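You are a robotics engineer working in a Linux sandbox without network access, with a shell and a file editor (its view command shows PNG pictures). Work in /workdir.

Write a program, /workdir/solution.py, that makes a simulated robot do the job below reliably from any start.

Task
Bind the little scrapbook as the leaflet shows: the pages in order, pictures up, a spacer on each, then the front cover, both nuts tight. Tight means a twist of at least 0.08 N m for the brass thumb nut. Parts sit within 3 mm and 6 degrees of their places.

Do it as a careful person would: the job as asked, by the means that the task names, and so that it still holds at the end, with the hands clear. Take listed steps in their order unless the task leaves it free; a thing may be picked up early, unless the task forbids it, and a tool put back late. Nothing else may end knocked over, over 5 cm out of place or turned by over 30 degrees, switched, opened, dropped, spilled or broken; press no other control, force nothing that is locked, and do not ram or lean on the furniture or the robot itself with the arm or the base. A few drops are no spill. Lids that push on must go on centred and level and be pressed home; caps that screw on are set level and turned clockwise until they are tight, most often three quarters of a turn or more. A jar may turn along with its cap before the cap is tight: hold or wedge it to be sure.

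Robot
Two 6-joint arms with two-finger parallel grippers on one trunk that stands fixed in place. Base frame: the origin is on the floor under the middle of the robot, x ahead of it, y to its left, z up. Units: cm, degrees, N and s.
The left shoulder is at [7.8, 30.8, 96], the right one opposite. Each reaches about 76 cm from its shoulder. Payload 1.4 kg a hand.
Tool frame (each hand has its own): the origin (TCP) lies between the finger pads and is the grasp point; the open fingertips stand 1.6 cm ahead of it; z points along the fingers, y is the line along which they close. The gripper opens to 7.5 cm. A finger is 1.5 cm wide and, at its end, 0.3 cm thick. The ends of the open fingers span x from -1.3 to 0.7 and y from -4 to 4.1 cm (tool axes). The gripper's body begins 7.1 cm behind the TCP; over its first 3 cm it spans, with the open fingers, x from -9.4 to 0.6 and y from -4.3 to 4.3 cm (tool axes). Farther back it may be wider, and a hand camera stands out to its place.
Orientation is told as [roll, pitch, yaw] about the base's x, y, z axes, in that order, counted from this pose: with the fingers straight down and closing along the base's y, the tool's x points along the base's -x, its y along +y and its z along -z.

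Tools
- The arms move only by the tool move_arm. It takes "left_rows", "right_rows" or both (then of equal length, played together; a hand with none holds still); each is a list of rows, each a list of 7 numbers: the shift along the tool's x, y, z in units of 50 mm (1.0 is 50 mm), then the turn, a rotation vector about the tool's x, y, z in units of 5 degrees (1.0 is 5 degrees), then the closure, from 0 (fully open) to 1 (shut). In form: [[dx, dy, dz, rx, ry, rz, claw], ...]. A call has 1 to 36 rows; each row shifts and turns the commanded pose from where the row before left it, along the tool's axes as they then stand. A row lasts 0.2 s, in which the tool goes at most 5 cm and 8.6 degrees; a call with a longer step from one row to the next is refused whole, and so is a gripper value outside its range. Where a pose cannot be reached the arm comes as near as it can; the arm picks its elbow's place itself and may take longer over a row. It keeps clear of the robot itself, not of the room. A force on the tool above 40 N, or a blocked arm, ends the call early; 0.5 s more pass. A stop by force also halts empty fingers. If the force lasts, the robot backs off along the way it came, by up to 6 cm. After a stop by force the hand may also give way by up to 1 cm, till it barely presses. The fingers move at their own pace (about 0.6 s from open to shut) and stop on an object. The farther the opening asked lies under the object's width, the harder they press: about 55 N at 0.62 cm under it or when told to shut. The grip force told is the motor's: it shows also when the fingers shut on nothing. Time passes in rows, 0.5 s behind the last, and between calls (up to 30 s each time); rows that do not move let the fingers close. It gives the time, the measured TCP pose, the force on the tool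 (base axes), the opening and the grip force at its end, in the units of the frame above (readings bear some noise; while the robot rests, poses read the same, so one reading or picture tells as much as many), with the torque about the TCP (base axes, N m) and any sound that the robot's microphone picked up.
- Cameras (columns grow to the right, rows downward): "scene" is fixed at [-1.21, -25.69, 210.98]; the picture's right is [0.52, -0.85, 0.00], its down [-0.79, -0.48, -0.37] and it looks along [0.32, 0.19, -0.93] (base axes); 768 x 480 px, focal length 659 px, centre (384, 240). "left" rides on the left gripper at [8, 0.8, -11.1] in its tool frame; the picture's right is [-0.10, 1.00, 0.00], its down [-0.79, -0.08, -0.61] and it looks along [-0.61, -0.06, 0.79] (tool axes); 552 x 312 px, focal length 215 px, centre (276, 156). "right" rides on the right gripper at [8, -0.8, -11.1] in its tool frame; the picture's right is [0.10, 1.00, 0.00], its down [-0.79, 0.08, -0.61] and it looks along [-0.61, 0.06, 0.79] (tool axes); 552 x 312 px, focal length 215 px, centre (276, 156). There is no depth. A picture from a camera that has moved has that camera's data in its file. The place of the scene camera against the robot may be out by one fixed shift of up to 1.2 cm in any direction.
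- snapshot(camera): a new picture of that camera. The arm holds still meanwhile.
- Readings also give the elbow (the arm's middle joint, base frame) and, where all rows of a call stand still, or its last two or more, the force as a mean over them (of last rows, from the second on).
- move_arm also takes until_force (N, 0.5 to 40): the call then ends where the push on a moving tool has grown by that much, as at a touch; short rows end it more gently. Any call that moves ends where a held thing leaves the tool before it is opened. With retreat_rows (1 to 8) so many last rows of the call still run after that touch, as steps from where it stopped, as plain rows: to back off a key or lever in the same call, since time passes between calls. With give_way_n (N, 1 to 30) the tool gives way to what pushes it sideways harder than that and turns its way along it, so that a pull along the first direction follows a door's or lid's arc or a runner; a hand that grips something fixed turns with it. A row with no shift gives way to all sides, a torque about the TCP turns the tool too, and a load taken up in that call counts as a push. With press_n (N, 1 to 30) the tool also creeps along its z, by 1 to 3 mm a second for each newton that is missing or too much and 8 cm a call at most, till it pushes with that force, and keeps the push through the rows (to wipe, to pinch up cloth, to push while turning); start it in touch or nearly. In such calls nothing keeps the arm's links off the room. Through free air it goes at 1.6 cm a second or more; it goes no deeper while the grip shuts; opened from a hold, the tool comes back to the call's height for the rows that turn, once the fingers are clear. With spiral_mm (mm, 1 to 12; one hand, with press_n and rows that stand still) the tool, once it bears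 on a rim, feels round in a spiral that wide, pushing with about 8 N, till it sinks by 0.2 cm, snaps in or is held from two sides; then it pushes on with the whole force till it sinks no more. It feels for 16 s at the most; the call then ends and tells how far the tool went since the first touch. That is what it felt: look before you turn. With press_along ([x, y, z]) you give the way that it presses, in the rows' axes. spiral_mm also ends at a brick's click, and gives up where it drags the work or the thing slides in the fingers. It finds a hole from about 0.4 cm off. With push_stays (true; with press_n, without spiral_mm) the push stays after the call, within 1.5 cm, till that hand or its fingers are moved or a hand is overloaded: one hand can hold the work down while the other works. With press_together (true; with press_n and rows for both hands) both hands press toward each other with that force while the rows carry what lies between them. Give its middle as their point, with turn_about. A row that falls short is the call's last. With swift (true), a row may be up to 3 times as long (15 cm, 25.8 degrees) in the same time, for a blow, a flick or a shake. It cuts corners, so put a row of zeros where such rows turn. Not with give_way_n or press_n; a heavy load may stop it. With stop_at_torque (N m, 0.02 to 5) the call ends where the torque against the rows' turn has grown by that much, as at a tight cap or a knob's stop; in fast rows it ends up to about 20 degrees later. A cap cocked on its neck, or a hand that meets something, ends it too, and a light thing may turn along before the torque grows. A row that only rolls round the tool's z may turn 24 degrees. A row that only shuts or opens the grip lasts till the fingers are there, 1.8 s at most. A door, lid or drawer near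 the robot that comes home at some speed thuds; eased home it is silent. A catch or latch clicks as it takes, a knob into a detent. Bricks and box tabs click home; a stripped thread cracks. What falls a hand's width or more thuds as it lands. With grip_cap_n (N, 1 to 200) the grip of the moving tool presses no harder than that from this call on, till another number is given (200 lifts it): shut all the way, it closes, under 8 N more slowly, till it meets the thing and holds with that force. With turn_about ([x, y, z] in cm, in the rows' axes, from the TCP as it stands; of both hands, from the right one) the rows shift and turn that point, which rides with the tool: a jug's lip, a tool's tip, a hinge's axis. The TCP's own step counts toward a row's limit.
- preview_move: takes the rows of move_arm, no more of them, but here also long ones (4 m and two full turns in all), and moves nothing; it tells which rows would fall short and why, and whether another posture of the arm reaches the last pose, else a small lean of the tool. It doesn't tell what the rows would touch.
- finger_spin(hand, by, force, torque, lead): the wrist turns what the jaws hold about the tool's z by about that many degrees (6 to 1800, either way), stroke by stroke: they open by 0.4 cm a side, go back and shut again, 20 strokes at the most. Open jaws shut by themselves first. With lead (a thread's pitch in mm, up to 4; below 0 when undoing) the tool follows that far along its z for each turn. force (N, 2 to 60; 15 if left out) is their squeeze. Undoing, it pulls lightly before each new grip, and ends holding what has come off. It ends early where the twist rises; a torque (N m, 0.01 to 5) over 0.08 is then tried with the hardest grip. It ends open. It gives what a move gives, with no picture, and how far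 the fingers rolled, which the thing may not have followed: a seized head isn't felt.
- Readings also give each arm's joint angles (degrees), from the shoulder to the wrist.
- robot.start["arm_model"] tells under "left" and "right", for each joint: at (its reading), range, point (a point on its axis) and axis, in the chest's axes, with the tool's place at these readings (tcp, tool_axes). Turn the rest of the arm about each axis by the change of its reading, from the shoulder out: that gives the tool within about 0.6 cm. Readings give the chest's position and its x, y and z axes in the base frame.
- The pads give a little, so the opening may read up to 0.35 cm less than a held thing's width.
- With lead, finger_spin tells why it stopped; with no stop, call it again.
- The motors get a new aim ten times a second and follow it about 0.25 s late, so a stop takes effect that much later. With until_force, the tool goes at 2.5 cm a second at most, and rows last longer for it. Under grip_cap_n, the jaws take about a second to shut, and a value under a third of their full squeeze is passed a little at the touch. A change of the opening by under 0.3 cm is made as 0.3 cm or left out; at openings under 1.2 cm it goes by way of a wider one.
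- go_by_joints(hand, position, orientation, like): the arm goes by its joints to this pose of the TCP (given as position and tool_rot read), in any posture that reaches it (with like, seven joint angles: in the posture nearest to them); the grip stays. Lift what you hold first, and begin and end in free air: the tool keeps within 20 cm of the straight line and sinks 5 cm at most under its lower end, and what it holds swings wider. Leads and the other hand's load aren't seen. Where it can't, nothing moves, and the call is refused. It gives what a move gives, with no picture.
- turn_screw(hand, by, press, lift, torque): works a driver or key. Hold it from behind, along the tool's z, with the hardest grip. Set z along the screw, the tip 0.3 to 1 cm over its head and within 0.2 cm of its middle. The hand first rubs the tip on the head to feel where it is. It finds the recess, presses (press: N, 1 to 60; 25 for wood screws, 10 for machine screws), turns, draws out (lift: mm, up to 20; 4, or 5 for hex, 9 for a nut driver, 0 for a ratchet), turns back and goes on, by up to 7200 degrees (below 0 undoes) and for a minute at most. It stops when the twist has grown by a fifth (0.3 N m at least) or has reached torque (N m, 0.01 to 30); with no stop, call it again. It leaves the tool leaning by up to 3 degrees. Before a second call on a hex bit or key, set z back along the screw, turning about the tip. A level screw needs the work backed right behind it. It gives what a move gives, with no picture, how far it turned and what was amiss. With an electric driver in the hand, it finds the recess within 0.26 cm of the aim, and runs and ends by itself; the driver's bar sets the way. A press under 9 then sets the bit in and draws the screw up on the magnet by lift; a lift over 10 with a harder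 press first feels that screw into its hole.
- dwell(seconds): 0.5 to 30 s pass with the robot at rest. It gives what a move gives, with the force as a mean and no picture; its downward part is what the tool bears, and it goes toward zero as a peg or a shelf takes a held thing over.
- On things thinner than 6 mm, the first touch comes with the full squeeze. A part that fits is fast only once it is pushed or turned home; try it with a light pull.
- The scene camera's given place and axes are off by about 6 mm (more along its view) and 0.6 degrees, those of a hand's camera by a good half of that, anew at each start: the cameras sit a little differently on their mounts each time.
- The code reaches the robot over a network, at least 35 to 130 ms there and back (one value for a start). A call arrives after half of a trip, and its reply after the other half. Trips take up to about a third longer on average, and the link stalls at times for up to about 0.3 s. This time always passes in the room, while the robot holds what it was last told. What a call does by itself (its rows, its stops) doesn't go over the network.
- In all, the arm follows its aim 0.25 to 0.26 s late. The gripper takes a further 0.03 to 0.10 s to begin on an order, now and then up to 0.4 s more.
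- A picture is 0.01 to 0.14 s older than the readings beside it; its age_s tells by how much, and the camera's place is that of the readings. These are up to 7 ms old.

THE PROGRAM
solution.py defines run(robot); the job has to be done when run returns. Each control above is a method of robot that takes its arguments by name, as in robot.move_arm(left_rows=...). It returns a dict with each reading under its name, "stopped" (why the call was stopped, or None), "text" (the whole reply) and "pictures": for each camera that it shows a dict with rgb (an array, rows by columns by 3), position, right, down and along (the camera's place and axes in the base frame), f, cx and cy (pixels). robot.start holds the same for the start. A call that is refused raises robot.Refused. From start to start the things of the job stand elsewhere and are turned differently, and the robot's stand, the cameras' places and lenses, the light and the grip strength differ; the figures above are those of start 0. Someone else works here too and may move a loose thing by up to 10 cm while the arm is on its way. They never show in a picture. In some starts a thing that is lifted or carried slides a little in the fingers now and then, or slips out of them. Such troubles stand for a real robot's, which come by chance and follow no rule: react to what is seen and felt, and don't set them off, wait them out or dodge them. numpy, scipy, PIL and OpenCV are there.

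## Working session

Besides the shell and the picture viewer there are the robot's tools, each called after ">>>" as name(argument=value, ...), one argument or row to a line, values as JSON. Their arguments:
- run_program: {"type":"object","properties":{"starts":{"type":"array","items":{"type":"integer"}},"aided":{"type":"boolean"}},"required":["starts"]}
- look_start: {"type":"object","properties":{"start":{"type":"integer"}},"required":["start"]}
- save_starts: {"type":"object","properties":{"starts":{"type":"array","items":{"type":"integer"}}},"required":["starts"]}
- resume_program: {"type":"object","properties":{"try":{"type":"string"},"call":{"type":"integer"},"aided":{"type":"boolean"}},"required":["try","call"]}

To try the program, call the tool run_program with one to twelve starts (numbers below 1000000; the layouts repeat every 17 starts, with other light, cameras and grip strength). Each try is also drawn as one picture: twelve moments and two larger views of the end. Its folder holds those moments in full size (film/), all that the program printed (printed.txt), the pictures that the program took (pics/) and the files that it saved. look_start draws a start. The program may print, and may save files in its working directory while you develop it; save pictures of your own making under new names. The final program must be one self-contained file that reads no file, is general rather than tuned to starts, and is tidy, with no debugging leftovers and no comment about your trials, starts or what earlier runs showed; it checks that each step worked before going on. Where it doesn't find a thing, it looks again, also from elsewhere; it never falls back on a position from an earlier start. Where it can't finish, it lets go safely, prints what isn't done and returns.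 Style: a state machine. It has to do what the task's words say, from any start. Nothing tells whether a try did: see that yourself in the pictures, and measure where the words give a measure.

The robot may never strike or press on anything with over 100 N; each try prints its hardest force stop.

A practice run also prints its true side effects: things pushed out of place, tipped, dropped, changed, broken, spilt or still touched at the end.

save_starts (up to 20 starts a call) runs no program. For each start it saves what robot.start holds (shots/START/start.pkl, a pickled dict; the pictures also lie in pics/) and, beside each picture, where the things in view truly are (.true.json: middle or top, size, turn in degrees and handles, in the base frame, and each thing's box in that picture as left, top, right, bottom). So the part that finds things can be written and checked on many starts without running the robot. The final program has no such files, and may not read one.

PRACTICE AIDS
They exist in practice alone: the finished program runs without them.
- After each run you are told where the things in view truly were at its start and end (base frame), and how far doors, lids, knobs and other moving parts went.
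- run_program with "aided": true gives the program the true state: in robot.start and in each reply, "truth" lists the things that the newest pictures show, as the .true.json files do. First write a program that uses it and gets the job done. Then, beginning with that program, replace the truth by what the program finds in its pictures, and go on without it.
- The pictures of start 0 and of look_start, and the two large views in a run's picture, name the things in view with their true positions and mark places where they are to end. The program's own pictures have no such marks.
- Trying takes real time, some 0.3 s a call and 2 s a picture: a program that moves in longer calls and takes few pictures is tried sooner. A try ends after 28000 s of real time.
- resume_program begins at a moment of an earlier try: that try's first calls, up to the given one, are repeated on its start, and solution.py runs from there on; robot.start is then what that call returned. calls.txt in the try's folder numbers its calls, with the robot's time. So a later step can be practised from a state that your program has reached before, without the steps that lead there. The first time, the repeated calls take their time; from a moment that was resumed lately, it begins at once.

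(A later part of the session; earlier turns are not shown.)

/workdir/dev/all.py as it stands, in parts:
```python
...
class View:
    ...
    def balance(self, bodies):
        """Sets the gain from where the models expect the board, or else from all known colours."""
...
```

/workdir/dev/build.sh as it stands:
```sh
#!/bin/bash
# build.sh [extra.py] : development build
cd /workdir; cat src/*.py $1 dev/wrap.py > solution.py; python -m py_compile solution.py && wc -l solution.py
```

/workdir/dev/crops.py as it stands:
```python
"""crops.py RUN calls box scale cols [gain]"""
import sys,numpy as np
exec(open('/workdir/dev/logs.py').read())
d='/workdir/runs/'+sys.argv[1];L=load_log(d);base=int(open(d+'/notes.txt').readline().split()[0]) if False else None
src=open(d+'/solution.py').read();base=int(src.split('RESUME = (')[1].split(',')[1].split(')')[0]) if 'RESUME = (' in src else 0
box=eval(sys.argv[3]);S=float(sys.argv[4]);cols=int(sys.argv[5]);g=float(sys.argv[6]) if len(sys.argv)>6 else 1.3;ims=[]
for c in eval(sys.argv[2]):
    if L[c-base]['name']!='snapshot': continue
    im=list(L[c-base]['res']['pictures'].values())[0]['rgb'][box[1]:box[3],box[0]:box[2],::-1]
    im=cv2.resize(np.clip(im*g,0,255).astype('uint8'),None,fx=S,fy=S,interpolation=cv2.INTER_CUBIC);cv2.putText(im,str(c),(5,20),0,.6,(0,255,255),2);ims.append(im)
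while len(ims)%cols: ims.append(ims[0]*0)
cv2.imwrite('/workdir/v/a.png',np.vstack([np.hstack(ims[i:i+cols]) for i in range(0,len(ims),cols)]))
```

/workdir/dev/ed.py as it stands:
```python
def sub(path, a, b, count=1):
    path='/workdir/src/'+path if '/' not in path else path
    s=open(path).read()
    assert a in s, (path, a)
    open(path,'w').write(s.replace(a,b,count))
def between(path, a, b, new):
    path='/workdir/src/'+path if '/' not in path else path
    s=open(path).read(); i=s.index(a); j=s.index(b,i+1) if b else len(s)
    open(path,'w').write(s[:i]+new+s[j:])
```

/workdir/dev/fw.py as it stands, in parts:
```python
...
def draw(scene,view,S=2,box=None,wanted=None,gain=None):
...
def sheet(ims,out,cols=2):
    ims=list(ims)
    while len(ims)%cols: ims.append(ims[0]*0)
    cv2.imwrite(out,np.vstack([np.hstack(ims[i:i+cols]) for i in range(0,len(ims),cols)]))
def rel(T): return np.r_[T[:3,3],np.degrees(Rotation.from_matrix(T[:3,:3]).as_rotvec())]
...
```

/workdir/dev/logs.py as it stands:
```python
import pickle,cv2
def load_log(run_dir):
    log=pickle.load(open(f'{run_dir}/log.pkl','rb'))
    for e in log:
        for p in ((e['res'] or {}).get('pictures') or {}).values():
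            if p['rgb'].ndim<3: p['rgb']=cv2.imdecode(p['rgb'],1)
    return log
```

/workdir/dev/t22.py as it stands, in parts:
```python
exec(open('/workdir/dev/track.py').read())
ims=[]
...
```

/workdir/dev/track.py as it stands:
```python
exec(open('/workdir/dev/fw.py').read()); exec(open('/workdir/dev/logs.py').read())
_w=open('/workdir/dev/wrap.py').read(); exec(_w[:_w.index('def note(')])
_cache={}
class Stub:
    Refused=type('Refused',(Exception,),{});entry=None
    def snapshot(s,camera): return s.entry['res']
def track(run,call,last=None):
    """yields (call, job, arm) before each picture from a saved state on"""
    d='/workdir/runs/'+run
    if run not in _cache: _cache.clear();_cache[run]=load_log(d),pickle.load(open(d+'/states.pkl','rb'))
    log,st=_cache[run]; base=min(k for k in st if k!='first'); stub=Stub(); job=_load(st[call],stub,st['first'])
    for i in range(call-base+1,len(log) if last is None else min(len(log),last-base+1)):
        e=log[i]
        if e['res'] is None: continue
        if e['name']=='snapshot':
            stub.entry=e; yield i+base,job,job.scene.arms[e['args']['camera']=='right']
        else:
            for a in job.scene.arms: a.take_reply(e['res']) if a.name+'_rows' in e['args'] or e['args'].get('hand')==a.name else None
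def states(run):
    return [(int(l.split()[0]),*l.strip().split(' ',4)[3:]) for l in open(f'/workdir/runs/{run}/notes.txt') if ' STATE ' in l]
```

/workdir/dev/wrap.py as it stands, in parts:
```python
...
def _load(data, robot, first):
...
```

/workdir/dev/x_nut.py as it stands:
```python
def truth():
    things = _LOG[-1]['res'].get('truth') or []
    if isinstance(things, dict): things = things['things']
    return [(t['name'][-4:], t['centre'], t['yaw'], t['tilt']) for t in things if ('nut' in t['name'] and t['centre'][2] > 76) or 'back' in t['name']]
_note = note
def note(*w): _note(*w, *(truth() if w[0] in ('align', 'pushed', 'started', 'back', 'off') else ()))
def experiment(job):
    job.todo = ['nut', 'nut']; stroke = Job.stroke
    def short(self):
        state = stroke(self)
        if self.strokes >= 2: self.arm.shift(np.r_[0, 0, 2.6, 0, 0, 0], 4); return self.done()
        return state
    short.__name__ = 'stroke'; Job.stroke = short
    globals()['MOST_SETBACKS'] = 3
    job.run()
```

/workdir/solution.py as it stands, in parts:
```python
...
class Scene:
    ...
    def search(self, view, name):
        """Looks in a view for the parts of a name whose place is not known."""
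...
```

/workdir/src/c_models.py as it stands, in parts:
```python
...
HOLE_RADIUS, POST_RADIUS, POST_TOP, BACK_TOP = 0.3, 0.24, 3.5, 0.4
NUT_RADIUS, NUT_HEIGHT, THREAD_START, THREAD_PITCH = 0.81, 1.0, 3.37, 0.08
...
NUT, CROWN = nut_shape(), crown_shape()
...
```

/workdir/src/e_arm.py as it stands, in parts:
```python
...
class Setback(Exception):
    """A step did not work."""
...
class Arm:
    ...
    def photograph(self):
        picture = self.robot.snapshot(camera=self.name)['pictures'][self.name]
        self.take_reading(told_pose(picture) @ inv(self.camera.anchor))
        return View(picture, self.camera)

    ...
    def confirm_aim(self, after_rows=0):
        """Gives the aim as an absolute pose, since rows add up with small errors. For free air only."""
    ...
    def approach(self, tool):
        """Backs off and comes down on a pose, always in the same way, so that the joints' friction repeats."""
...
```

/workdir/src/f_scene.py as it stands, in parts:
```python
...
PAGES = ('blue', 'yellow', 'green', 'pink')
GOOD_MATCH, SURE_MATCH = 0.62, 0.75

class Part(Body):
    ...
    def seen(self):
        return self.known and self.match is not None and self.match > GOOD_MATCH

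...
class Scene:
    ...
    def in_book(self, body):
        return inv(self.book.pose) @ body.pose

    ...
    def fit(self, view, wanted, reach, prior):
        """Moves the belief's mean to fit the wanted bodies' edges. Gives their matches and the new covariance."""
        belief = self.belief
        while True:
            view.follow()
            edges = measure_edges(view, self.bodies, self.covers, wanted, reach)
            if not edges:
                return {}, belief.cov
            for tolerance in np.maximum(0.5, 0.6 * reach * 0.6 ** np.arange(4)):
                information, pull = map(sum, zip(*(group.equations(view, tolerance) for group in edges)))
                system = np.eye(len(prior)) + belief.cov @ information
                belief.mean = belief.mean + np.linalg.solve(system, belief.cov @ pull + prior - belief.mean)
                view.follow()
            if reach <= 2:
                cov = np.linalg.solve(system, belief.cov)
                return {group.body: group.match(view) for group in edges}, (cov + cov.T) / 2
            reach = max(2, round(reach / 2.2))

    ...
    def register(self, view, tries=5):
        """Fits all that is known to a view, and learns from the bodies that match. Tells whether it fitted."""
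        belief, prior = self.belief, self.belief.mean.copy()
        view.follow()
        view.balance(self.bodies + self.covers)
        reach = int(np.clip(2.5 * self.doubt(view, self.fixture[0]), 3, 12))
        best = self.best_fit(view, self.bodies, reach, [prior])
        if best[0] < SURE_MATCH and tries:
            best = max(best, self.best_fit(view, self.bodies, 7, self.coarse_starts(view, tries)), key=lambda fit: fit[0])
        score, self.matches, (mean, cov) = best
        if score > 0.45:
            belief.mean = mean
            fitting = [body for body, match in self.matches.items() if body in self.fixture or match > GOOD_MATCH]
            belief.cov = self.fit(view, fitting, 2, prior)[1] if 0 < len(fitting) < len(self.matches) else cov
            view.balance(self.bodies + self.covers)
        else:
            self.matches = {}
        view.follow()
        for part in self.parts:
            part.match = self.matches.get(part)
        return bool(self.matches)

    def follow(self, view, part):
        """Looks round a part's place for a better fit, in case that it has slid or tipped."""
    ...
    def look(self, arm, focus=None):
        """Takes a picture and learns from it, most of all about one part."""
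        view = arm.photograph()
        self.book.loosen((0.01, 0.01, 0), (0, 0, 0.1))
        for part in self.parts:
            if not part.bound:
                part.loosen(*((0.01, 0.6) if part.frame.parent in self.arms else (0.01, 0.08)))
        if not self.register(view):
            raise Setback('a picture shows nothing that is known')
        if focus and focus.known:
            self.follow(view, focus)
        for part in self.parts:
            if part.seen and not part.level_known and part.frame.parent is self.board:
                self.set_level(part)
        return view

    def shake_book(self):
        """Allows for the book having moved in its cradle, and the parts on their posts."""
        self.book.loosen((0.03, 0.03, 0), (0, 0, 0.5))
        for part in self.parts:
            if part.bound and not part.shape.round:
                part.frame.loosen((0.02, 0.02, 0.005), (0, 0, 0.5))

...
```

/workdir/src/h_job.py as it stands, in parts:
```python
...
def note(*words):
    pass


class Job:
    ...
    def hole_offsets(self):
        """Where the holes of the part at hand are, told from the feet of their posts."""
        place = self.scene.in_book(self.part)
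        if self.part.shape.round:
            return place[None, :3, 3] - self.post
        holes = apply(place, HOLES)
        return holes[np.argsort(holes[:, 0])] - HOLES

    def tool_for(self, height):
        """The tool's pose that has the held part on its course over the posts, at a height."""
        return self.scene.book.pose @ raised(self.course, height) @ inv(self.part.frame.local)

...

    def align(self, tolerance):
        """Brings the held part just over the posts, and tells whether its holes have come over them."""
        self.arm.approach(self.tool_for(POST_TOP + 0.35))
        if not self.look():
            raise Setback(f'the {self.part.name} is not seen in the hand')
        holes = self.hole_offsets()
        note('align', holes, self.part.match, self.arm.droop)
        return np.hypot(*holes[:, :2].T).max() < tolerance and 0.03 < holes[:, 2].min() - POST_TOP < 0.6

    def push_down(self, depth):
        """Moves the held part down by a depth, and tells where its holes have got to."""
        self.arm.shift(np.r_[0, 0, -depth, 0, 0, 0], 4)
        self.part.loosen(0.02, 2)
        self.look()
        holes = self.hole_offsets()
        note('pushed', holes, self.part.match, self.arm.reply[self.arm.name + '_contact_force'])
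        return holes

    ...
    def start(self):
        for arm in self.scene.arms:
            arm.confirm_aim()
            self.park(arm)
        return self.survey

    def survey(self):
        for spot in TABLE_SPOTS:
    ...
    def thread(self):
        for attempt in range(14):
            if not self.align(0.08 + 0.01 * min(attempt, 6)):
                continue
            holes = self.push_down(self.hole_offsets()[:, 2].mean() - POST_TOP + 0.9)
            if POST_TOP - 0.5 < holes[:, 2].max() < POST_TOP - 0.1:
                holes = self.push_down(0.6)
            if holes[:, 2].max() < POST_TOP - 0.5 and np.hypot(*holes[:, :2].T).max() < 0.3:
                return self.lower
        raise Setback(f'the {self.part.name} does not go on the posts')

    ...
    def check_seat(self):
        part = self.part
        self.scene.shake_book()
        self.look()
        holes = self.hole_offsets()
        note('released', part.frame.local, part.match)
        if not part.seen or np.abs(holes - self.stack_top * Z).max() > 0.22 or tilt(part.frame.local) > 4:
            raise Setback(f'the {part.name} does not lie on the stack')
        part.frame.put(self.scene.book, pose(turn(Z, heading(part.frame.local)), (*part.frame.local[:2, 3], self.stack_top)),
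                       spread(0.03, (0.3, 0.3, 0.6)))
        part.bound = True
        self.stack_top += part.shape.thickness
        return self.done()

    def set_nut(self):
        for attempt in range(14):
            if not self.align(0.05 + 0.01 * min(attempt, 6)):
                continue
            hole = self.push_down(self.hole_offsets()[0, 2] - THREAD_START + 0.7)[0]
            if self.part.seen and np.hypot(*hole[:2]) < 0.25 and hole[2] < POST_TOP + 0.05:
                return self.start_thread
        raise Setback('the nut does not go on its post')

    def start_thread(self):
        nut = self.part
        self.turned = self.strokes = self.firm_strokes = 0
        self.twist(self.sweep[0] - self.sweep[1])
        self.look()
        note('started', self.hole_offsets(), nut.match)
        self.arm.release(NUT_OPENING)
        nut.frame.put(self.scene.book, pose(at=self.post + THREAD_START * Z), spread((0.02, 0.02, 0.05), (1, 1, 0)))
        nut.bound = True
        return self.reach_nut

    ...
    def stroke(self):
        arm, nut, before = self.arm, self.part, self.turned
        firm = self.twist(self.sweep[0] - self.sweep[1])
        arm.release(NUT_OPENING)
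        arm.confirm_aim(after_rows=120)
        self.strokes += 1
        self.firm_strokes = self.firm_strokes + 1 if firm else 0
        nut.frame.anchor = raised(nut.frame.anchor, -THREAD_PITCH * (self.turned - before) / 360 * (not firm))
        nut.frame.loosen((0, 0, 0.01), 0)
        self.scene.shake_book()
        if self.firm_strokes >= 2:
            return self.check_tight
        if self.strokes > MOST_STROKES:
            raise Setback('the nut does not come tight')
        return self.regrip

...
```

```bash
cd /workdir && for s in 1 6; do echo == $s; grep -v -e STATE -e hover -e scan runs/021_start$s/notes.txt | sed "s/[(),']//g" | cut -c1-210; done
```

```text
== 1
24 41s down [-0.08 0.11 -0.08] 1.00
26 43s shut 1.49 36.80 [3.67 -38.98 -1.03 -0.18 0.23 -0.00] 0.87
28 45s lifted 1.49 [0.04 -0.01 0.08 0.00 -0.10 0.09] 0.97
28 45s course 12.50 [1.80 0.00 0.00 0.00 0.00 40.66] 70.0 -10.0
31 51s above [0.13 -0.26 6.18] 0.74
31 51s course 12.50 [1.80 0.00 0.00 0.00 0.00 40.66] 70.0 -10.0
33 54s align [0.06 -0.22 3.56] 0.70 [-0.08 -0.39 -0.12 0.37 0.08 -0.13]
35 56s align [0.10 -0.10 3.82] 0.73 [-0.02 -0.21 -0.52 0.65 -0.02 -0.22]
37 59s align [0.21 -0.01 4.01] 0.78 [0.02 -0.23 -0.31 0.59 -0.02 -0.12]
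39 61s align [0.07 -0.02 3.96] 0.74 [0.05 -0.20 -0.18 0.46 -0.10 -0.07]
41 63s pushed [0.04 0.06 3.24] 0.71 [1.3 -0.7 4.8]
42 67s twist 79.90 79.90 1.49 None 0.03
43 67s started [0.49 -0.04 3.07] 0.86
46 70s off 0.78 [0.22 -0.02 3.15]
46 70s SETBACK the nut is not on its post
52 76s strokes right 80.0 -20.0 35.00 [1.93 -0.02 3.17 0.22 2.69 0.00] 0.81
58 84s back [-0.01 -0.09 0.15] [0.01 -0.00 3.26] 0.82 [-0.00 0.04 -0.21 0.29 -0.04 0.14]
59 90s twist 99.57 179.47 1.49 None 0.01
62 94s back [-0.06 -0.14 -0.06] [0.01 -0.00 3.24] 0.81 [0.12 0.22 -0.58 0.43 -0.32 0.09]
63 100s twist 99.90 279.37 1.52 None 0.04
72 112s down [0.17 -0.11 -0.15] 1.00
74 113s down [0.16 -0.13 -0.14] 0.91
76 115s shut 1.52 35.60 [2.73 -44.14 -1.90 0.08 0.37 -0.00] 0.80
78 116s lifted 1.49 [-0.01 0.08 0.14 -0.59 -0.21 0.26] 0.72
78 116s course 8.33 [-1.80 0.00 0.00 0.00 0.00 165.55] 90.0 -30.0
82 126s above [0.41 -0.71 6.02] 0.95
82 126s course 9.09 [-1.80 0.00 0.00 0.00 0.00 165.56] 90.0 -20.0
84 129s align [0.04 0.01 3.70] 0.95 [-0.05 -0.22 -0.21 0.39 0.06 0.02]
86 131s pushed [-0.02 0.10 3.19] 0.95 [3.9 1.0 4.3]
87 136s twist 110.22 110.22 1.52 None 0.05
88 136s started [0.36 -0.11 3.09] 0.95
91 140s strokes right 100.0 -30.0 35.00 [-1.66 -0.00 3.22 0.27 1.84 -0.00] 0.88
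97 149s back [0.01 -0.16 0.25] [0.01 0.02 3.29] 0.86 [-0.00 0.03 -0.13 -0.03 0.12 -0.18]
99 151s back [0.04 -0.10 -0.01] [0.02 0.01 3.28] 0.81 [-0.02 0.09 -0.27 -0.15 0.19 -0.21]
100 156s twist 129.98 240.20 1.52 None 0.06
103 162s back [0.06 0.00 0.04] [0.01 0.01 3.25] 0.85 [0.05 0.07 -0.12 -0.29 0.07 -0.01]
104 167s twist 129.91 370.11 1.52 None 0.05
== 6
24 44s down [0.04 -0.04 -0.07] 0.86
26 46s shut 1.54 35.20 [3.45 -35.50 -1.01 -0.13 0.20 -0.00] 0.72
28 49s lifted 1.54 [0.04 0.01 0.07 0.17 -0.50 0.52] 0.73
28 49s course 12.50 [1.80 0.00 0.00 0.00 0.00 49.82] 80.0 0.0
31 55s above [1.02 -0.23 5.19] 1.00
31 55s course 12.50 [1.80 0.00 0.00 0.00 0.00 49.88] 80.0 0.0
33 58s align [-0.19 -0.20 4.26] 0.65 [0.01 0.20 -0.69 0.53 -0.00 0.15]
35 61s align [-0.02 -0.08 3.52] 0.96 [0.02 0.19 -0.73 0.66 0.00 0.10]
37 64s align [-0.09 -0.07 3.80] 0.91 [-0.01 0.13 -0.51 0.34 0.21 -0.01]
39 66s align [-0.07 0.06 3.85] 0.94 [-0.01 0.13 -0.57 0.45 0.12 -0.07]
41 69s align [-0.04 -0.18 3.65] 0.96 [0.06 -0.01 -0.45 0.35 0.15 -0.07]
43 72s align [-0.15 0.01 3.64] 0.83 [0.06 -0.05 -0.67 0.63 0.09 -0.01]
45 74s align [-0.05 -0.05 3.88] 0.78 [0.04 -0.28 0.00 -0.06 0.21 -0.13]
47 76s pushed [0.04 0.15 3.56] 0.83 [1.1 -0.4 3.5]
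49 79s align [-0.11 0.05 3.60] 0.96 [0.04 -0.51 0.25 -0.09 0.05 -0.20]
51 81s align [-0.09 -0.02 3.90] 0.94 [0.05 -0.55 0.45 -0.34 0.05 -0.12]
53 85s pushed [-0.09 0.23 3.50] 0.83 [0.4 -1.3 3.3]
55 88s align [-0.16 0.02 3.60] 0.83 [0.03 -0.57 0.23 -0.11 0.04 -0.22]
57 92s SETBACK the nut is not seen in the hand
60 97s course 12.50 [1.80 0.00 0.00 0.00 0.00 49.89] 80.0 0.0
63 102s above [-0.43 -0.24 4.98] 0.90
63 102s course 12.50 [1.80 0.00 0.00 0.00 0.00 49.89] 80.0 0.0
65 107s align [-0.22 -0.11 3.76] 0.82 [-0.02 -0.25 -0.49 0.47 0.12 0.00]
67 112s align [0.13 0.33 3.77] 0.89 [0.02 -0.56 0.26 -0.04 0.05 -0.16]
69 115s align [-0.30 -0.03 3.72] 0.64 [0.05 -0.52 0.03 -0.03 0.04 -0.09]
71 120s align [-0.18 0.03 3.73] 0.76 [0.03 -0.64 0.26 -0.29 0.09 -0.05]
73 124s align [-0.13 0.29 3.61] 0.65 [-0.05 -0.75 0.28 0.00 0.14 0.10]
75 129s align [0.01 0.01 3.76] 0.65 [0.04 -0.79 0.24 0.14 -0.07 -0.02]
77 133s pushed [-0.07 0.39 3.40] 0.67 [0.4 0.1 1.8]
79 138s align [-0.31 -0.12 3.44] 1.00 [0.04 -1.09 0.46 -0.22 -0.07 -0.12]
81 143s align [-0.12 -0.11 3.82] 1.00 [0.04 -1.09 0.43 -0.27 0.06 -0.13]
83 146s align [0.06 0.27 4.43] 0.94 [-0.05 -1.03 1.07 -0.69 0.12 -0.10]
85 150s align [-0.21 0.06 3.74] 0.78 [-0.05 -0.91 0.67 -0.34 0.09 -0.15]
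87 153s align [0.16 0.15 4.25] 1.00 [-0.07 -0.80 0.82 -0.19 0.12 -0.01]
89 157s align [-0.17 -0.11 3.63] 0.95 [-0.06 -0.93 0.89 -0.35 0.19 -0.14]
91 160s align [-0.01 -0.02 4.00] 0.64 [-0.05 -0.97 1.20 -0.53 0.15 -0.09]
93 164s pushed [-0.07 0.27 3.37] 0.89 [0.1 -0.3 0.7]
95 169s align [-0.01 -0.01 3.90] 0.76 [-0.02 -1.01 1.44 -0.76 0.10 -0.13]
97 170s pushed [-0.12 0.18 3.11] 0.94 [1.1 -0.1 3.8]
98 175s twist 80.46 80.46 1.51 None 0.03
99 175s started [0.11 -0.53 3.08] 0.95
102 180s off 0.81 [-0.14 -0.49 2.93]
102 180s SETBACK the nut is not on its post
108 190s off 0.94 [-0.67 -0.54 3.11]
108 190s SETBACK the nut is not on its post
114 199s off 1.00 [-0.79 -0.55 3.14]
114 199s SETBACK the nut is not on its post
```

```bash
cd /workdir && cat > dev/tr.py <<'EOF'
"""tr.py RUN first last [pattern]: notes with the truth of the moved things"""
import sys,re,pickle
d='/workdir/runs/'+sys.argv[1];L=pickle.load(open(d+'/log.pkl','rb'));a,b=int(sys.argv[2]),int(sys.argv[3]);pat=sys.argv[4] if len(sys.argv)>4 else 'nut|back'
src=open(d+'/solution.py').read();base=int(src.split('RESUME = (')[1].split(',')[1].split(')')[0]) if '\nRESUME = (' in src else 0
for l in open(d+'/notes.txt'):
    if not l.split() or not l.split()[0].isdigit(): continue
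    c=int(l.split()[0])
    if a<=c<=b and not re.search('STATE|course|scan',l):
        t=(L[c-base]['res'] or {}).get('truth') or [];t=t['things'] if isinstance(t,dict) else t
        l=re.sub(r' \[[^\]]*( [^\]]*){5}\]$','',l.strip()) if re.search('align|back|hover',l) else l.strip()
        print(l[:110],'|',' '.join(f"{x['name'].split()[-1]} {x['centre'][0]} {x['centre'][1]} {x['centre'][2]} y{x['yaw']:.0f} t{x['tilt']}" for x in t if re.search(pat,x['name']) and (x['centre'][2]>76 or 'nut' not in x['name'] or len(sys.argv)>4)))
EOF
python dev/tr.py 021_start1 24 104; python dev/tr.py 021_start6 24 100;  python dev/crops.py 021_start6 "[24,26,31,45,47,51,53,57,77]" "(176,70,376,210)" 2.6 3 1.4
```

```text
24 41s down [-0.08 0.11 -0.08] 1.00 | back 54.5 -5.1 77.1 y-90 t0
26 43s shut 1.49 36.80 [3.67 -38.98 -1.03 -0.18 0.23 -0.00] 0.87 | back 54.5 -5.1 77.1 y-90 t0
28 45s lifted 1.49 [0.04 -0.01 0.08 0.00 -0.10 0.09] 0.97 | back 54.5 -5.1 77.1 y-90 t0
31 51s above [0.13 -0.26 6.18] 0.74 | nut 56.4 -0.7 82.2 y7 t1 back 54.5 -5.1 77.1 y-90 t0
33 54s align [0.06 -0.22 3.56] 0.70 | nut 56.3 -0.6 79.6 y8 t0 back 54.5 -5.1 77.1 y-90 t0
35 56s align [0.10 -0.10 3.82] 0.73 | nut 56.4 -0.5 79.8 y8 t1 back 54.5 -5.1 77.1 y-90 t0
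37 59s align [0.21 -0.01 4.01] 0.78 | nut 56.5 -0.4 80.0 y8 t1 back 54.5 -5.1 77.1 y-90 t0
39 61s align [0.07 -0.02 3.96] 0.74 | nut 56.4 -0.4 80.0 y8 t1 back 54.5 -5.1 77.1 y-90 t0
41 63s pushed [0.04 0.06 3.24] 0.71 [1.3, -0.7, 4.8] | nut 56.4 -0.4 79.3 y8 t0 back 54.5 -5.1 77.1 y-90 t0
42 67s twist 79.90 79.90 1.49 None 0.03 | nut 56.4 -0.3 79.3 y-72 t0 back 54.5 -5.0 77.2 y-91 t0
43 67s started [0.49 -0.04 3.07] 0.86 | nut 56.4 -0.3 79.3 y-72 t0 back 54.5 -5.0 77.2 y-91 t0
46 70s off 0.78 [0.22 -0.02 3.15] | nut 56.3 -0.3 79.3 y-72 t0 back 54.5 -5.0 77.1 y-91 t0
46 70s SETBACK the nut is not on its post | nut 56.3 -0.3 79.3 y-72 t0 back 54.5 -5.0 77.1 y-91 t0
52 76s strokes right (80.0, -20.0) 35.00 [1.93 -0.02 3.17 0.22 2.69 0.00] 0.81 | nut 56.3 -0.3 79.3 y-72 t0 back 54.5 -5.0 77.1 y-91 t0
58 84s back [-0.01 -0.09 0.15] [0.01 -0.00 3.26] 0.82 | nut 56.3 -0.3 79.3 y-72 t0 back 54.5 -5.0 77.1 y-91 t0
59 90s twist 99.57 179.47 1.49 None 0.01 | nut 56.4 -0.3 79.3 y-171 t1 back 54.6 -5.0 77.2 y-90 t1
62 94s back [-0.06 -0.14 -0.06] [0.01 -0.00 3.24] 0.81 | nut 56.4 -0.3 79.2 y-171 t0 back 54.5 -5.0 77.1 y-90 t0
63 100s twist 99.90 279.37 1.52 None 0.04 | nut 56.4 -0.2 79.2 y89 t1 back 54.6 -5.0 77.2 y-90 t1
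70 110s hover [-0.00 -0.04 0.16] 0.94 | nut 56.4 -0.3 79.2 y89 t0 back 54.6 -5.0 77.1 y-90 t0
72 112s down [0.17 -0.11 -0.15] 1.00 | nut 56.4 -0.3 79.2 y89 t0 back 54.6 -5.0 77.1 y-90 t0
74 113s down [0.16 -0.13 -0.14] 0.91 | nut 56.4 -0.3 79.2 y89 t0 back 54.6 -5.0 77.1 y-90 t0
76 115s shut 1.52 35.60 [2.73 -44.14 -1.90 0.08 0.37 -0.00] 0.80 | nut 56.4 -0.3 79.2 y89 t0 back 54.6 -5.0 77.1 y-90 t0
78 116s lifted 1.49 [-0.01 0.08 0.14 -0.59 -0.21 0.26] 0.72 | nut 56.4 -0.3 79.2 y89 t0 back 54.6 -5.0 77.1 y-90 t0
82 126s above [0.41 -0.71 6.02] 0.95 | nut 56.4 -0.3 79.2 y89 t0 nut 53.1 -1.2 82.1 y-150 t1 back 54.6 -5.0 77.1 y-90 t0
84 129s align [0.04 0.01 3.70] 0.95 | nut 56.4 -0.3 79.2 y89 t0 nut 52.8 -0.4 79.8 y-149 t1 back 54.6 -5.0 77.1 y-90 t0
86 131s pushed [-0.02 0.10 3.19] 0.95 [3.9, 1.0, 4.3] | nut 56.3 -0.3 79.2 y89 t0 nut 52.7 -0.3 79.3 y-149 t0 back 54.5 -5.0 77.1 y-90 t0
87 136s twist 110.22 110.22 1.52 None 0.05 | nut 56.3 -0.3 79.2 y89 t0 nut 52.7 -0.2 79.3 y101 t0 back 54.5 -5.0 77.2 y-90 t0
88 136s started [0.36 -0.11 3.09] 0.95 | nut 56.3 -0.3 79.2 y89 t0 nut 52.7 -0.2 79.3 y101 t0 back 54.5 -5.0 77.2 y-90 t0
91 140s strokes right (100.0, -30.0) 35.00 [-1.66 -0.00 3.22 0.27 1.84 -0.00] 0.88 | nut 56.3 -0.3 79.2 y89 t0 nut 52.7 -0.3 79.3 y101 t0 back 54.5 -5.0 77.1 y-90 t0
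97 149s back [0.01 -0.16 0.25] [0.01 0.02 3.29] 0.86 | nut 56.3 -0.3 79.2 y89 t0 nut 52.7 -0.3 79.3 y101 t0 back 54.5 -5.0 77.1 y-90 t0
99 151s back [0.04 -0.10 -0.01] [0.02 0.01 3.28] 0.81 | nut 56.3 -0.3 79.2 y89 t0 nut 52.7 -0.3 79.3 y101 t0 back 54.5 -5.0 77.1 y-90 t0
100 156s twist 129.98 240.20 1.52 None 0.06 | nut 56.4 -0.2 79.2 y89 t0 nut 52.8 -0.2 79.2 y-29 t0 back 54.6 -5.0 77.2 y-90 t0
103 162s back [0.06 0.00 0.04] [0.01 0.01 3.25] 0.85 | nut 56.4 -0.3 79.2 y89 t0 nut 52.8 -0.3 79.2 y-29 t0 back 54.6 -5.0 77.1 y-90 t0
104 167s twist 129.91 370.11 1.52 None 0.05 | nut 56.4 -0.3 79.2 y89 t0 nut 52.8 -0.3 79.2 y-158 t0 back 54.6 -5.0 77.2 y-90 t0
24 44s down [0.04 -0.04 -0.07] 0.86 | back 49.5 5.0 77.1 y-90 t0
26 46s shut 1.54 35.20 [3.45 -35.50 -1.01 -0.13 0.20 -0.00] 0.72 | back 49.5 5.0 77.1 y-90 t0
28 49s lifted 1.54 [0.04 0.01 0.07 0.17 -0.50 0.52] 0.73 | back 49.5 5.0 77.1 y-90 t0
31 55s above [1.02 -0.23 5.19] 1.00 | nut 52.3 9.5 81.1 y2 t0 back 49.5 5.0 77.1 y-90 t0
33 58s align [-0.19 -0.20 4.26] 0.65 | nut 51.1 9.5 80.2 y3 t1 back 49.5 5.0 77.1 y-90 t0
35 61s align [-0.02 -0.08 3.52] 0.96 | nut 51.3 9.6 79.4 y2 t0 back 49.5 4.9 77.3 y-90 t0
37 64s align [-0.09 -0.07 3.80] 0.91 | nut 51.2 9.6 79.7 y1 t1 back 49.4 4.9 77.5 y-90 t1
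39 66s align [-0.07 0.06 3.85] 0.94 | nut 51.2 9.7 79.8 y1 t1 back 49.5 5.0 77.5 y-89 t1
41 69s align [-0.04 -0.18 3.65] 0.96 | nut 51.2 9.5 79.6 y1 t0 back 49.5 4.7 77.5 y-89 t0
43 72s align [-0.15 0.01 3.64] 0.83 | nut 51.1 9.7 79.6 y1 t0 back 49.5 4.9 77.4 y-88 t0
45 74s align [-0.05 -0.05 3.88] 0.78 | nut 51.1 9.6 79.8 y1 t0 back 49.5 4.8 77.7 y-88 t0
47 76s pushed [0.04 0.15 3.56] 0.83 [1.1, -0.4, 3.5] | nut 51.2 9.9 79.5 y0 t3 back 49.7 4.9 77.6 y-86 t3
49 79s align [-0.11 0.05 3.60] 0.96 | nut 51.1 9.8 79.5 y1 t3 back 49.6 4.8 77.7 y-86 t3
51 81s align [-0.09 -0.02 3.90] 0.94 | nut 51.1 9.7 79.8 y0 t3 back 49.5 4.7 78.0 y-87 t3
53 85s pushed [-0.09 0.23 3.50] 0.83 [0.4, -1.3, 3.3] | nut 51.1 9.9 79.4 y0 t4 back 49.6 4.9 77.7 y-85 t4
55 88s align [-0.16 0.02 3.60] 0.83 | nut 51.0 9.6 79.5 y0 t4 back 49.5 4.6 77.8 y-86 t4
57 92s SETBACK the nut is not seen in the hand | nut 51.1 9.7 79.9 y0 t4 back 49.6 4.7 78.2 y-86 t4
63 102s above [-0.43 -0.24 4.98] 0.90 | nut 50.7 9.4 80.9 y0 t5 back 49.2 4.4 79.2 y-86 t5
65 107s align [-0.22 -0.11 3.76] 0.82 | nut 50.9 9.6 79.7 y-1 t4 back 49.4 4.6 77.9 y-86 t4
67 112s align [0.13 0.33 3.77] 0.89 | nut 51.2 9.7 79.8 y0 t4 back 49.7 4.7 78.0 y-86 t4
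69 115s align [-0.30 -0.03 3.72] 0.64 | nut 50.7 9.2 79.8 y-1 t3 back 49.2 4.2 77.9 y-86 t3
71 120s align [-0.18 0.03 3.73] 0.76 | nut 50.8 9.2 79.7 y-1 t3 back 49.3 4.3 77.9 y-86 t3
73 124s align [-0.13 0.29 3.61] 0.65 | nut 50.9 9.4 79.7 y-1 t3 back 49.4 4.4 77.8 y-86 t3
75 129s align [0.01 0.01 3.76] 0.65 | nut 51.0 9.1 79.9 y0 t3 back 49.5 4.1 78.0 y-86 t3
77 133s pushed [-0.07 0.39 3.40] 0.67 [0.4, 0.1, 1.8] | nut 50.9 9.3 79.5 y0 t2 back 49.5 4.3 77.6 y-85 t2
79 138s align [-0.31 -0.12 3.44] 1.00 | nut 50.7 8.7 79.6 y-1 t4 back 49.3 3.7 77.8 y-85 t3
81 143s align [-0.12 -0.11 3.82] 1.00 | nut 50.9 8.8 80.0 y-1 t4 back 49.5 3.8 78.1 y-85 t3
83 146s align [0.06 0.27 4.43] 0.94 | nut 51.0 9.1 80.6 y-1 t3 back 49.6 4.1 78.7 y-85 t3
85 150s align [-0.21 0.06 3.74] 0.78 | nut 50.8 8.8 79.9 y0 t3 back 49.4 3.9 78.1 y-85 t3
87 153s align [0.16 0.15 4.25] 1.00 | nut 51.1 8.9 80.4 y-1 t3 back 49.7 4.0 78.5 y-85 t3
89 157s align [-0.17 -0.11 3.63] 0.95 | nut 50.8 8.6 79.8 y-1 t3 back 49.4 3.6 78.0 y-85 t3
91 160s align [-0.01 -0.02 4.00] 0.64 | nut 50.9 8.8 80.2 y-1 t3 back 49.5 3.8 78.3 y-85 t3
93 164s pushed [-0.07 0.27 3.37] 0.89 [0.1, -0.3, 0.7] | nut 50.9 9.0 79.6 y0 t3 back 49.8 3.9 77.7 y-82 t3
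95 169s align [-0.01 -0.01 3.90] 0.76 | nut 50.9 8.7 80.1 y-1 t3 back 49.8 3.6 78.3 y-82 t3
97 170s pushed [-0.12 0.18 3.11] 0.94 [1.1, -0.1, 3.8] | nut 50.8 8.8 79.3 y0 t3 back 49.7 3.7 77.5 y-81 t3
98 175s twist 80.46 80.46 1.51 None 0.03 | nut 50.0 9.2 79.3 y-81 t3 back 49.8 4.0 77.4 y-72 t3
99 175s started [0.11 -0.53 3.08] 0.95 | nut 50.0 9.2 79.3 y-81 t3 back 49.8 4.0 77.4 y-72 t3
```

View /workdir/v/a.png

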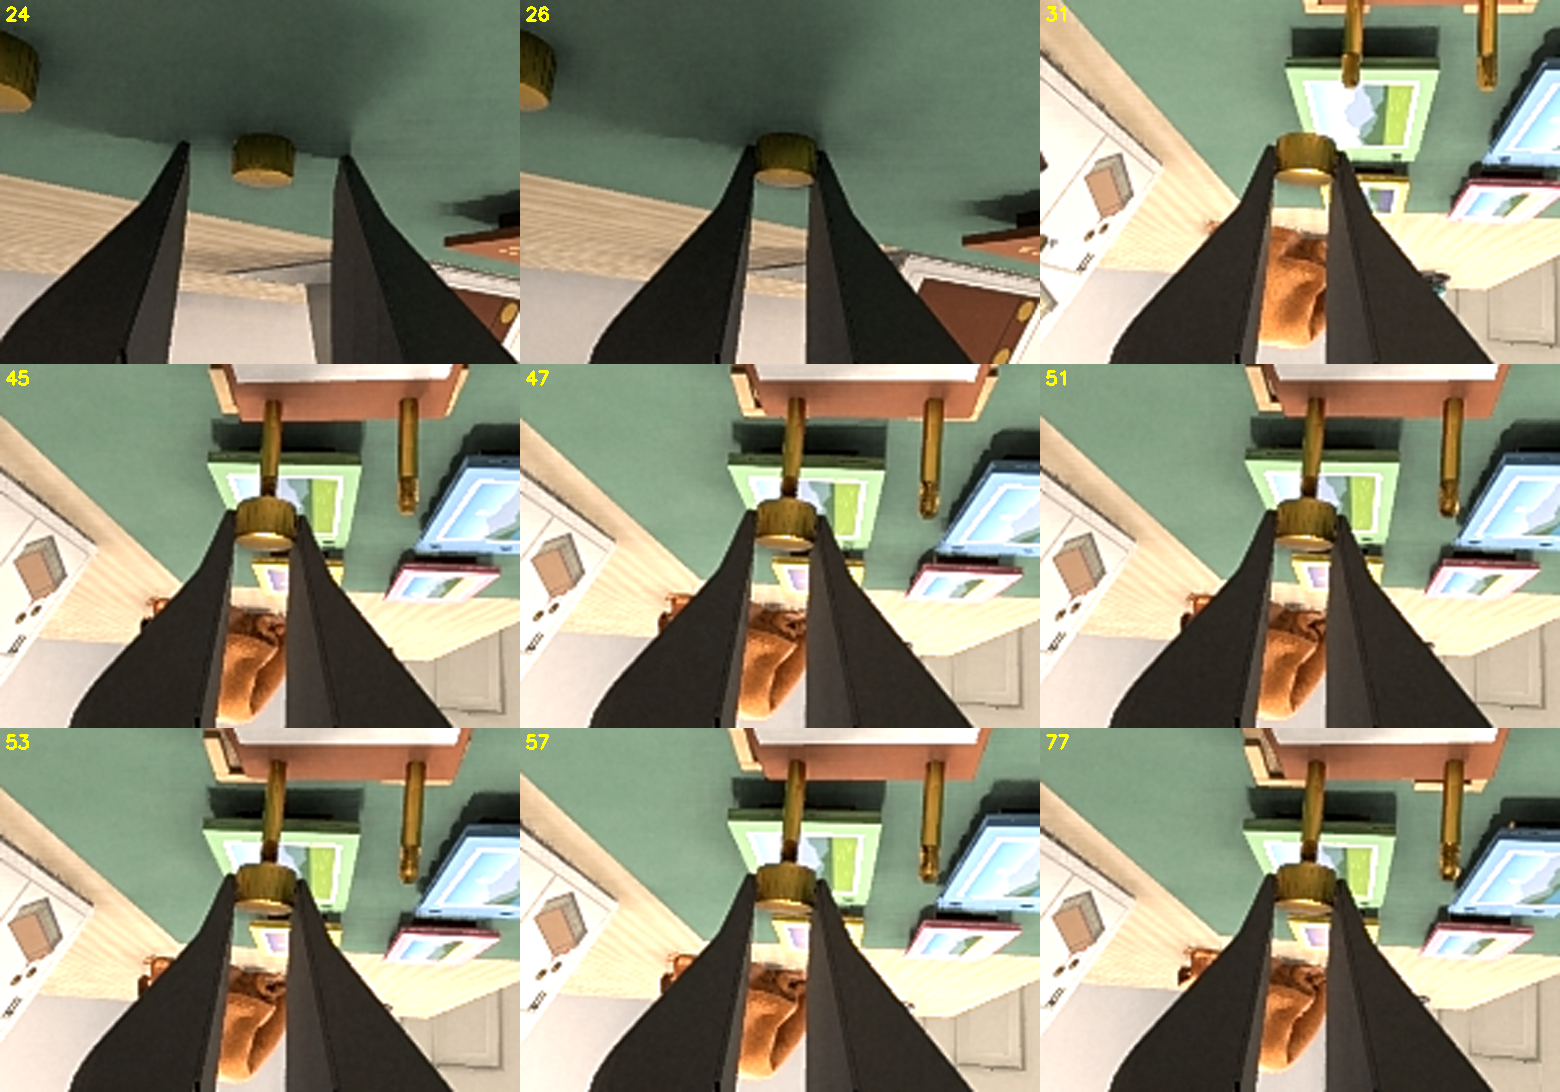

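```bash
cd /workdir
cat > dev/ov.py <<'EOF'
"""ov.py RUN calls [scale] [cols] [box]: overlays with the belief saved at the next STATE note after each picture, or tracked"""
exec(open('/workdir/dev/track.py').read())
run=sys.argv[1];calls=eval(sys.argv[2]);S=int(sys.argv[3]) if len(sys.argv)>3 else 2;cols=int(sys.argv[4]) if len(sys.argv)>4 else 1;box=eval(sys.argv[5]) if len(sys.argv)>5 else None
d='/workdir/runs/'+run;log=load_log(d);st=pickle.load(open(d+'/states.pkl','rb'));keys=sorted(k for k in st if k!='first');base=keys[0];ims=[]
for c in calls:
    e=log[c-base];assert e['name']=='snapshot',(c,e['name'])
    stub=Stub();stub.entry=e;job=_load(st[max(k for k in keys if k<=c)],stub,st['first']);sc=job.scene;arm=sc.arms[e['args']['camera']=='right']
    if c in keys: arm.reply=e['res'] if arm.name+'_width' in e['res'] else arm.reply;view=arm.photograph();view.balance(sc.bodies+sc.covers)
    else:
        for cc,job,arm in track(run,max(k for k in keys if k<=c),c):
            sc=job.scene
            try: view=sc.look(arm,job.part)
            except Setback as s: print(cc,s);view=arm.photograph()
    print(c,{b.name:round(m,2) for b,m in sc.matches.items()},rel(sc.book.local),job.part and rel(sc.in_book(job.part)))
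    im=draw(sc,view,S,box);cv2.putText(im,str(c),(5,20),0,.6,(0,255,255),2);ims.append(im)
sheet(ims,'/workdir/v/a.png',cols)
EOF
python dev/ov.py 021_start1 "[41,43,46,58]" 3 2 "(140,20,410,230)"
```

```text
41 {'board': np.float64(0.72), 'cradle': np.float64(0.95), 'back': np.float64(0.8), 'posts': np.float64(0.8), 'blue page': np.float64(0.99), 'yellow page': np.float64(0.9), 'green page': np.float64(0.99), 'pink page': np.float64(1.0), 'nut': np.float64(0.71)} [ 0.03  0.01  0.02  0.09 -0.32 -0.04] [ 1.84  0.06  3.24  0.15 -0.16 40.49]
43 {'board': np.float64(0.98), 'cradle': np.float64(0.82), 'back': np.float64(1.0), 'posts': np.float64(0.62), 'green page': np.float64(0.99), 'front cover': np.float64(0.99), 'nut': np.float64(0.57)} [ 0.04  0.03  0.02  0.08 -0.32 -0.22] [  2.29  -0.04   3.07  -0.66   2.88 -38.79]
46 {'board': np.float64(1.0), 'cradle': np.float64(0.9), 'back': np.float64(0.9), 'posts': np.float64(0.63), 'green page': np.float64(0.89), 'front cover': np.float64(0.99), 'nut': np.float64(0.56)} [ 0.05  0.02  0.02  0.08 -0.29 -0.44] [ 2.02 -0.02  3.15  0.38  1.4  -0.  ]
58 {'board': np.float64(0.94), 'cradle': np.float64(0.93), 'back': np.float64(0.97), 'posts': np.float64(0.78), 'blue page': np.float64(0.97), 'yellow page': np.float64(0.95), 'green page': np.float64(0.99), 'pink page': np.float64(0.99), 'nut': np.float64(0.82)} [ 0.04  0.04  0.02  0.08 -0.27 -0.5 ] [ 1.81 -0.    3.26  0.57  2.61 -0.01]
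```

View /workdir/v/a.png

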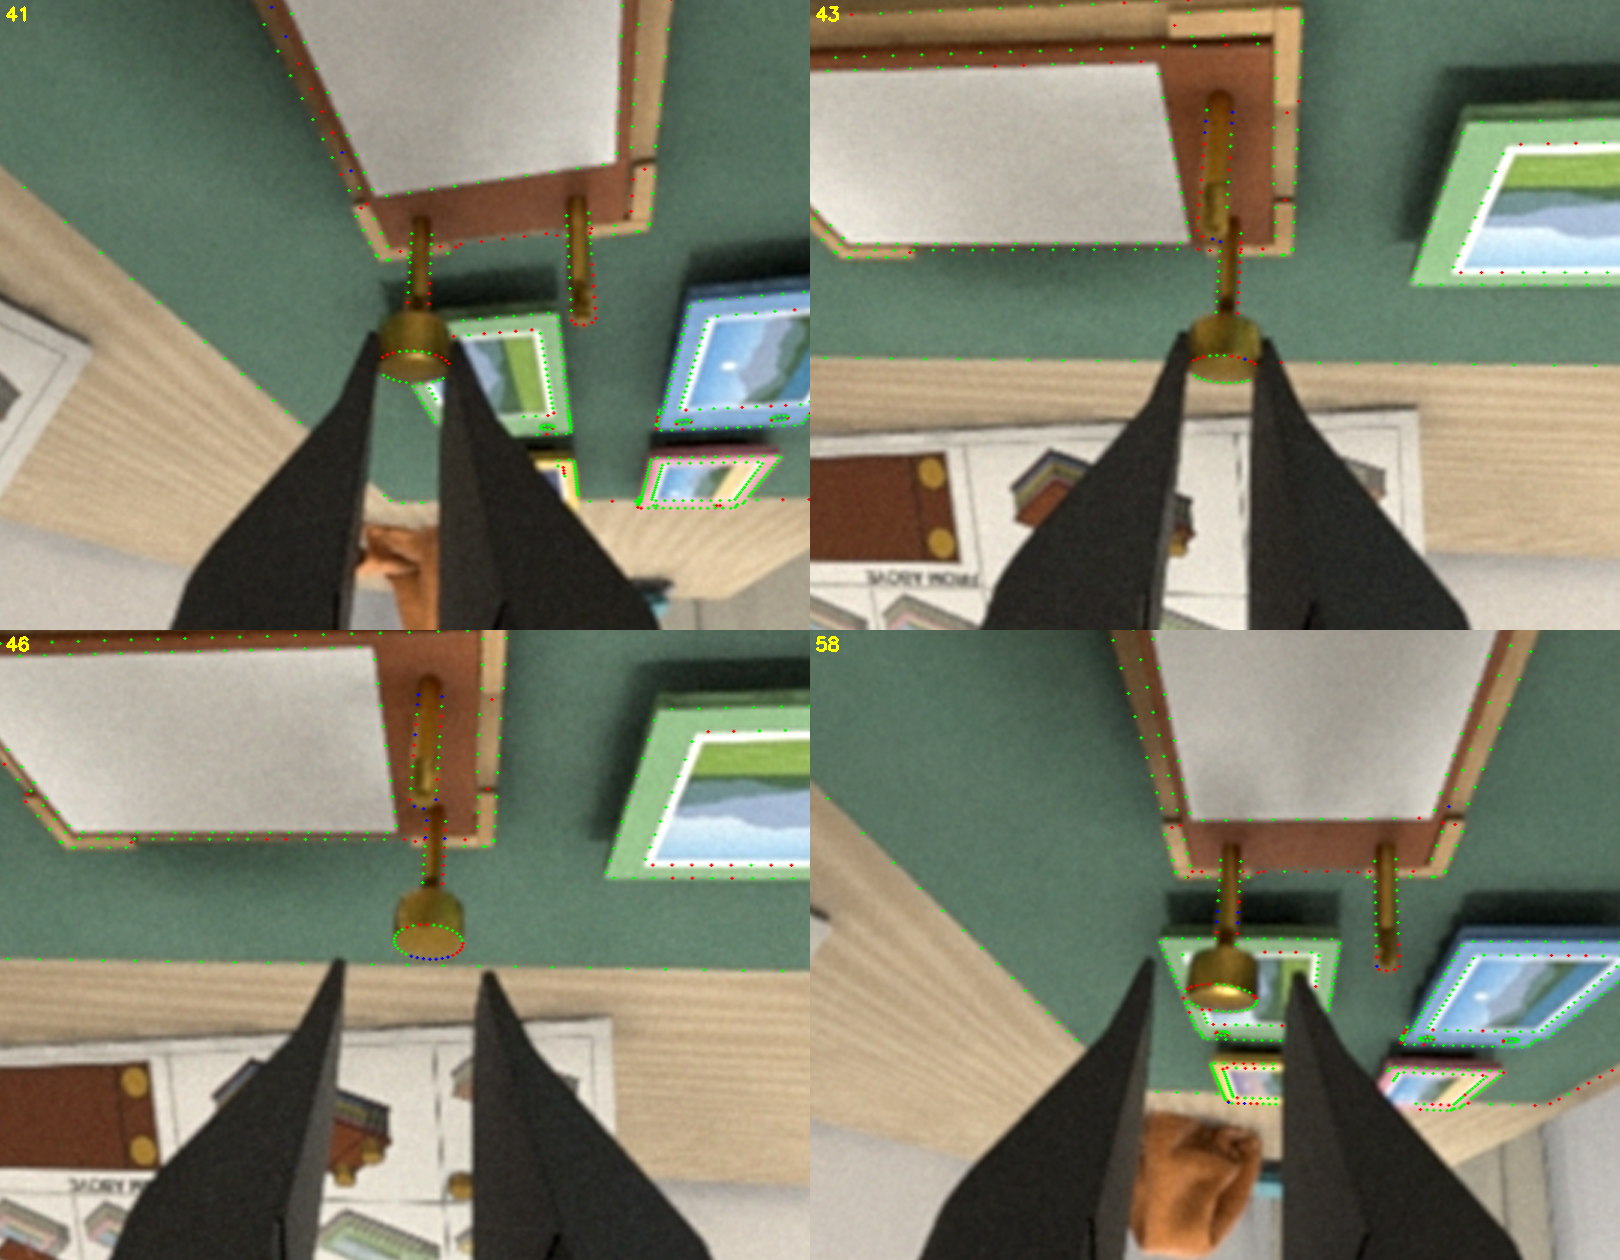

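```bash
cd /workdir && cat > /tmp/e2.py <<'EOF'
exec(open('/workdir/dev/ed.py').read())
sub('f_scene.py', "GOOD_MATCH, SURE_MATCH = 0.62, 0.75", "FAIR_MATCH, GOOD_MATCH, SURE_MATCH = 0.35, 0.62, 0.75")
sub('f_scene.py', "return self.known and self.match is not None and self.match > GOOD_MATCH", "return self.known and (self.match or 0) > (FAIR_MATCH if self.shape is CROWN else GOOD_MATCH)")
sub('f_scene.py', '''        score, self.matches, (mean, cov) = best
        if score > 0.45:
            belief.mean = mean
            fitting = [body for body, match in self.matches.items() if body in self.fixture or match > GOOD_MATCH]
''', '''        score, matches, (mean, cov) = best
        self.matches = matches if score > 0.45 else {}
        for part in self.parts:
            part.match = self.matches.get(part)
        if self.matches:
            belief.mean = mean
            fitting = [body for body in self.matches if body in self.fixture or body.seen]
''')
sub('f_scene.py', '''        else:
            self.matches = {}
        view.follow()
        for part in self.parts:
            part.match = self.matches.get(part)
''', '''        view.follow()
''')
sub('f_scene.py', "if focus and focus.known:", "if focus and focus.known and focus.shape is not CROWN:")
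between('h_job.py', "    def align(", "    def push_down", '''    def align(self, clearance):
        """Brings the held part to a clearance over the posts. Gives its holes' miss sideways and their true clearance."""
        self.arm.approach(self.tool_for(POST_TOP + clearance))
        if not self.look():
            raise Setback(f'the {self.part.name} is not seen in the hand')
        holes = self.hole_offsets()
        note('align', holes, self.part.match, self.arm.droop)
        return np.hypot(*holes[:, :2].T).max(), holes[:, 2].min() - POST_TOP

''')
sub('h_job.py', '''            if not self.align(0.08 + 0.01 * min(attempt, 6)):
                continue
            holes = self.push_down(self.hole_offsets()[:, 2].mean() - POST_TOP + 0.9)
''', '''            miss, clearance = self.align(0.35)
            if miss > 0.08 + 0.01 * min(attempt, 6) or not 0.03 < clearance < 0.6:
                continue
            holes = self.push_down(clearance + 1.0)
''')
between('h_job.py', "    def set_nut(", "    def start_thread", '''    def set_nut(self):
        """The thread catches as soon as the nut meets the post; lifting it after that would lift the book."""
        for attempt in range(14):
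            miss, clearance = self.align(0.65)
            if (miss < 0.06 + 0.01 * min(attempt, 6) and clearance < 0.9) or (miss < 0.3 and clearance < 0.2):
                hole = self.push_down(POST_TOP + clearance - THREAD_START + 0.7)[0]
                if np.hypot(*hole[:2]) < 0.4:
                    return self.start_thread
        raise Setback('the nut does not come over its post')

''')
sub('h_job.py', '''        self.look()
        note('started', self.hole_offsets(), nut.match)
''', '')
sub('h_job.py', '''        self.scene.shake_book()
        if not self.look() or np.hypot(*self.hole_offsets()[0, :2]) > 0.2:
            note('off', self.part.match, self.hole_offsets())
            raise Setback('the nut is not on its post')
        arm, self.grip''', '''        self.scene.shake_book()
        arm, self.grip''')
sub('h_job.py', '''        arm.confirm_aim()
        self.look()
        arm.approach(self.grip_for''', '''        arm.confirm_aim()
        if not self.look():
            note('off', self.part.match)
            raise Setback('the nut is not on its post')
        arm.approach(self.grip_for''')
sub('h_job.py', '''        arm.confirm_aim(after_rows=120)
''', '''        arm.confirm_aim(after_rows=120)
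        if self.turned == before and not firm:
            raise Setback('the fingers did not hold the nut')
''')
EOF
python /tmp/e2.py; echo > dev/x.py; dev/build.sh dev/x.py; python -c "
print([17*k+l for k,l in ((6001,0),(7002,3),(8003,10),(9004,12),(10005,13),(11006,6))])"
```

```text
1648 solution.py
[102017, 119037, 136061, 153080, 170098, 187108]
```

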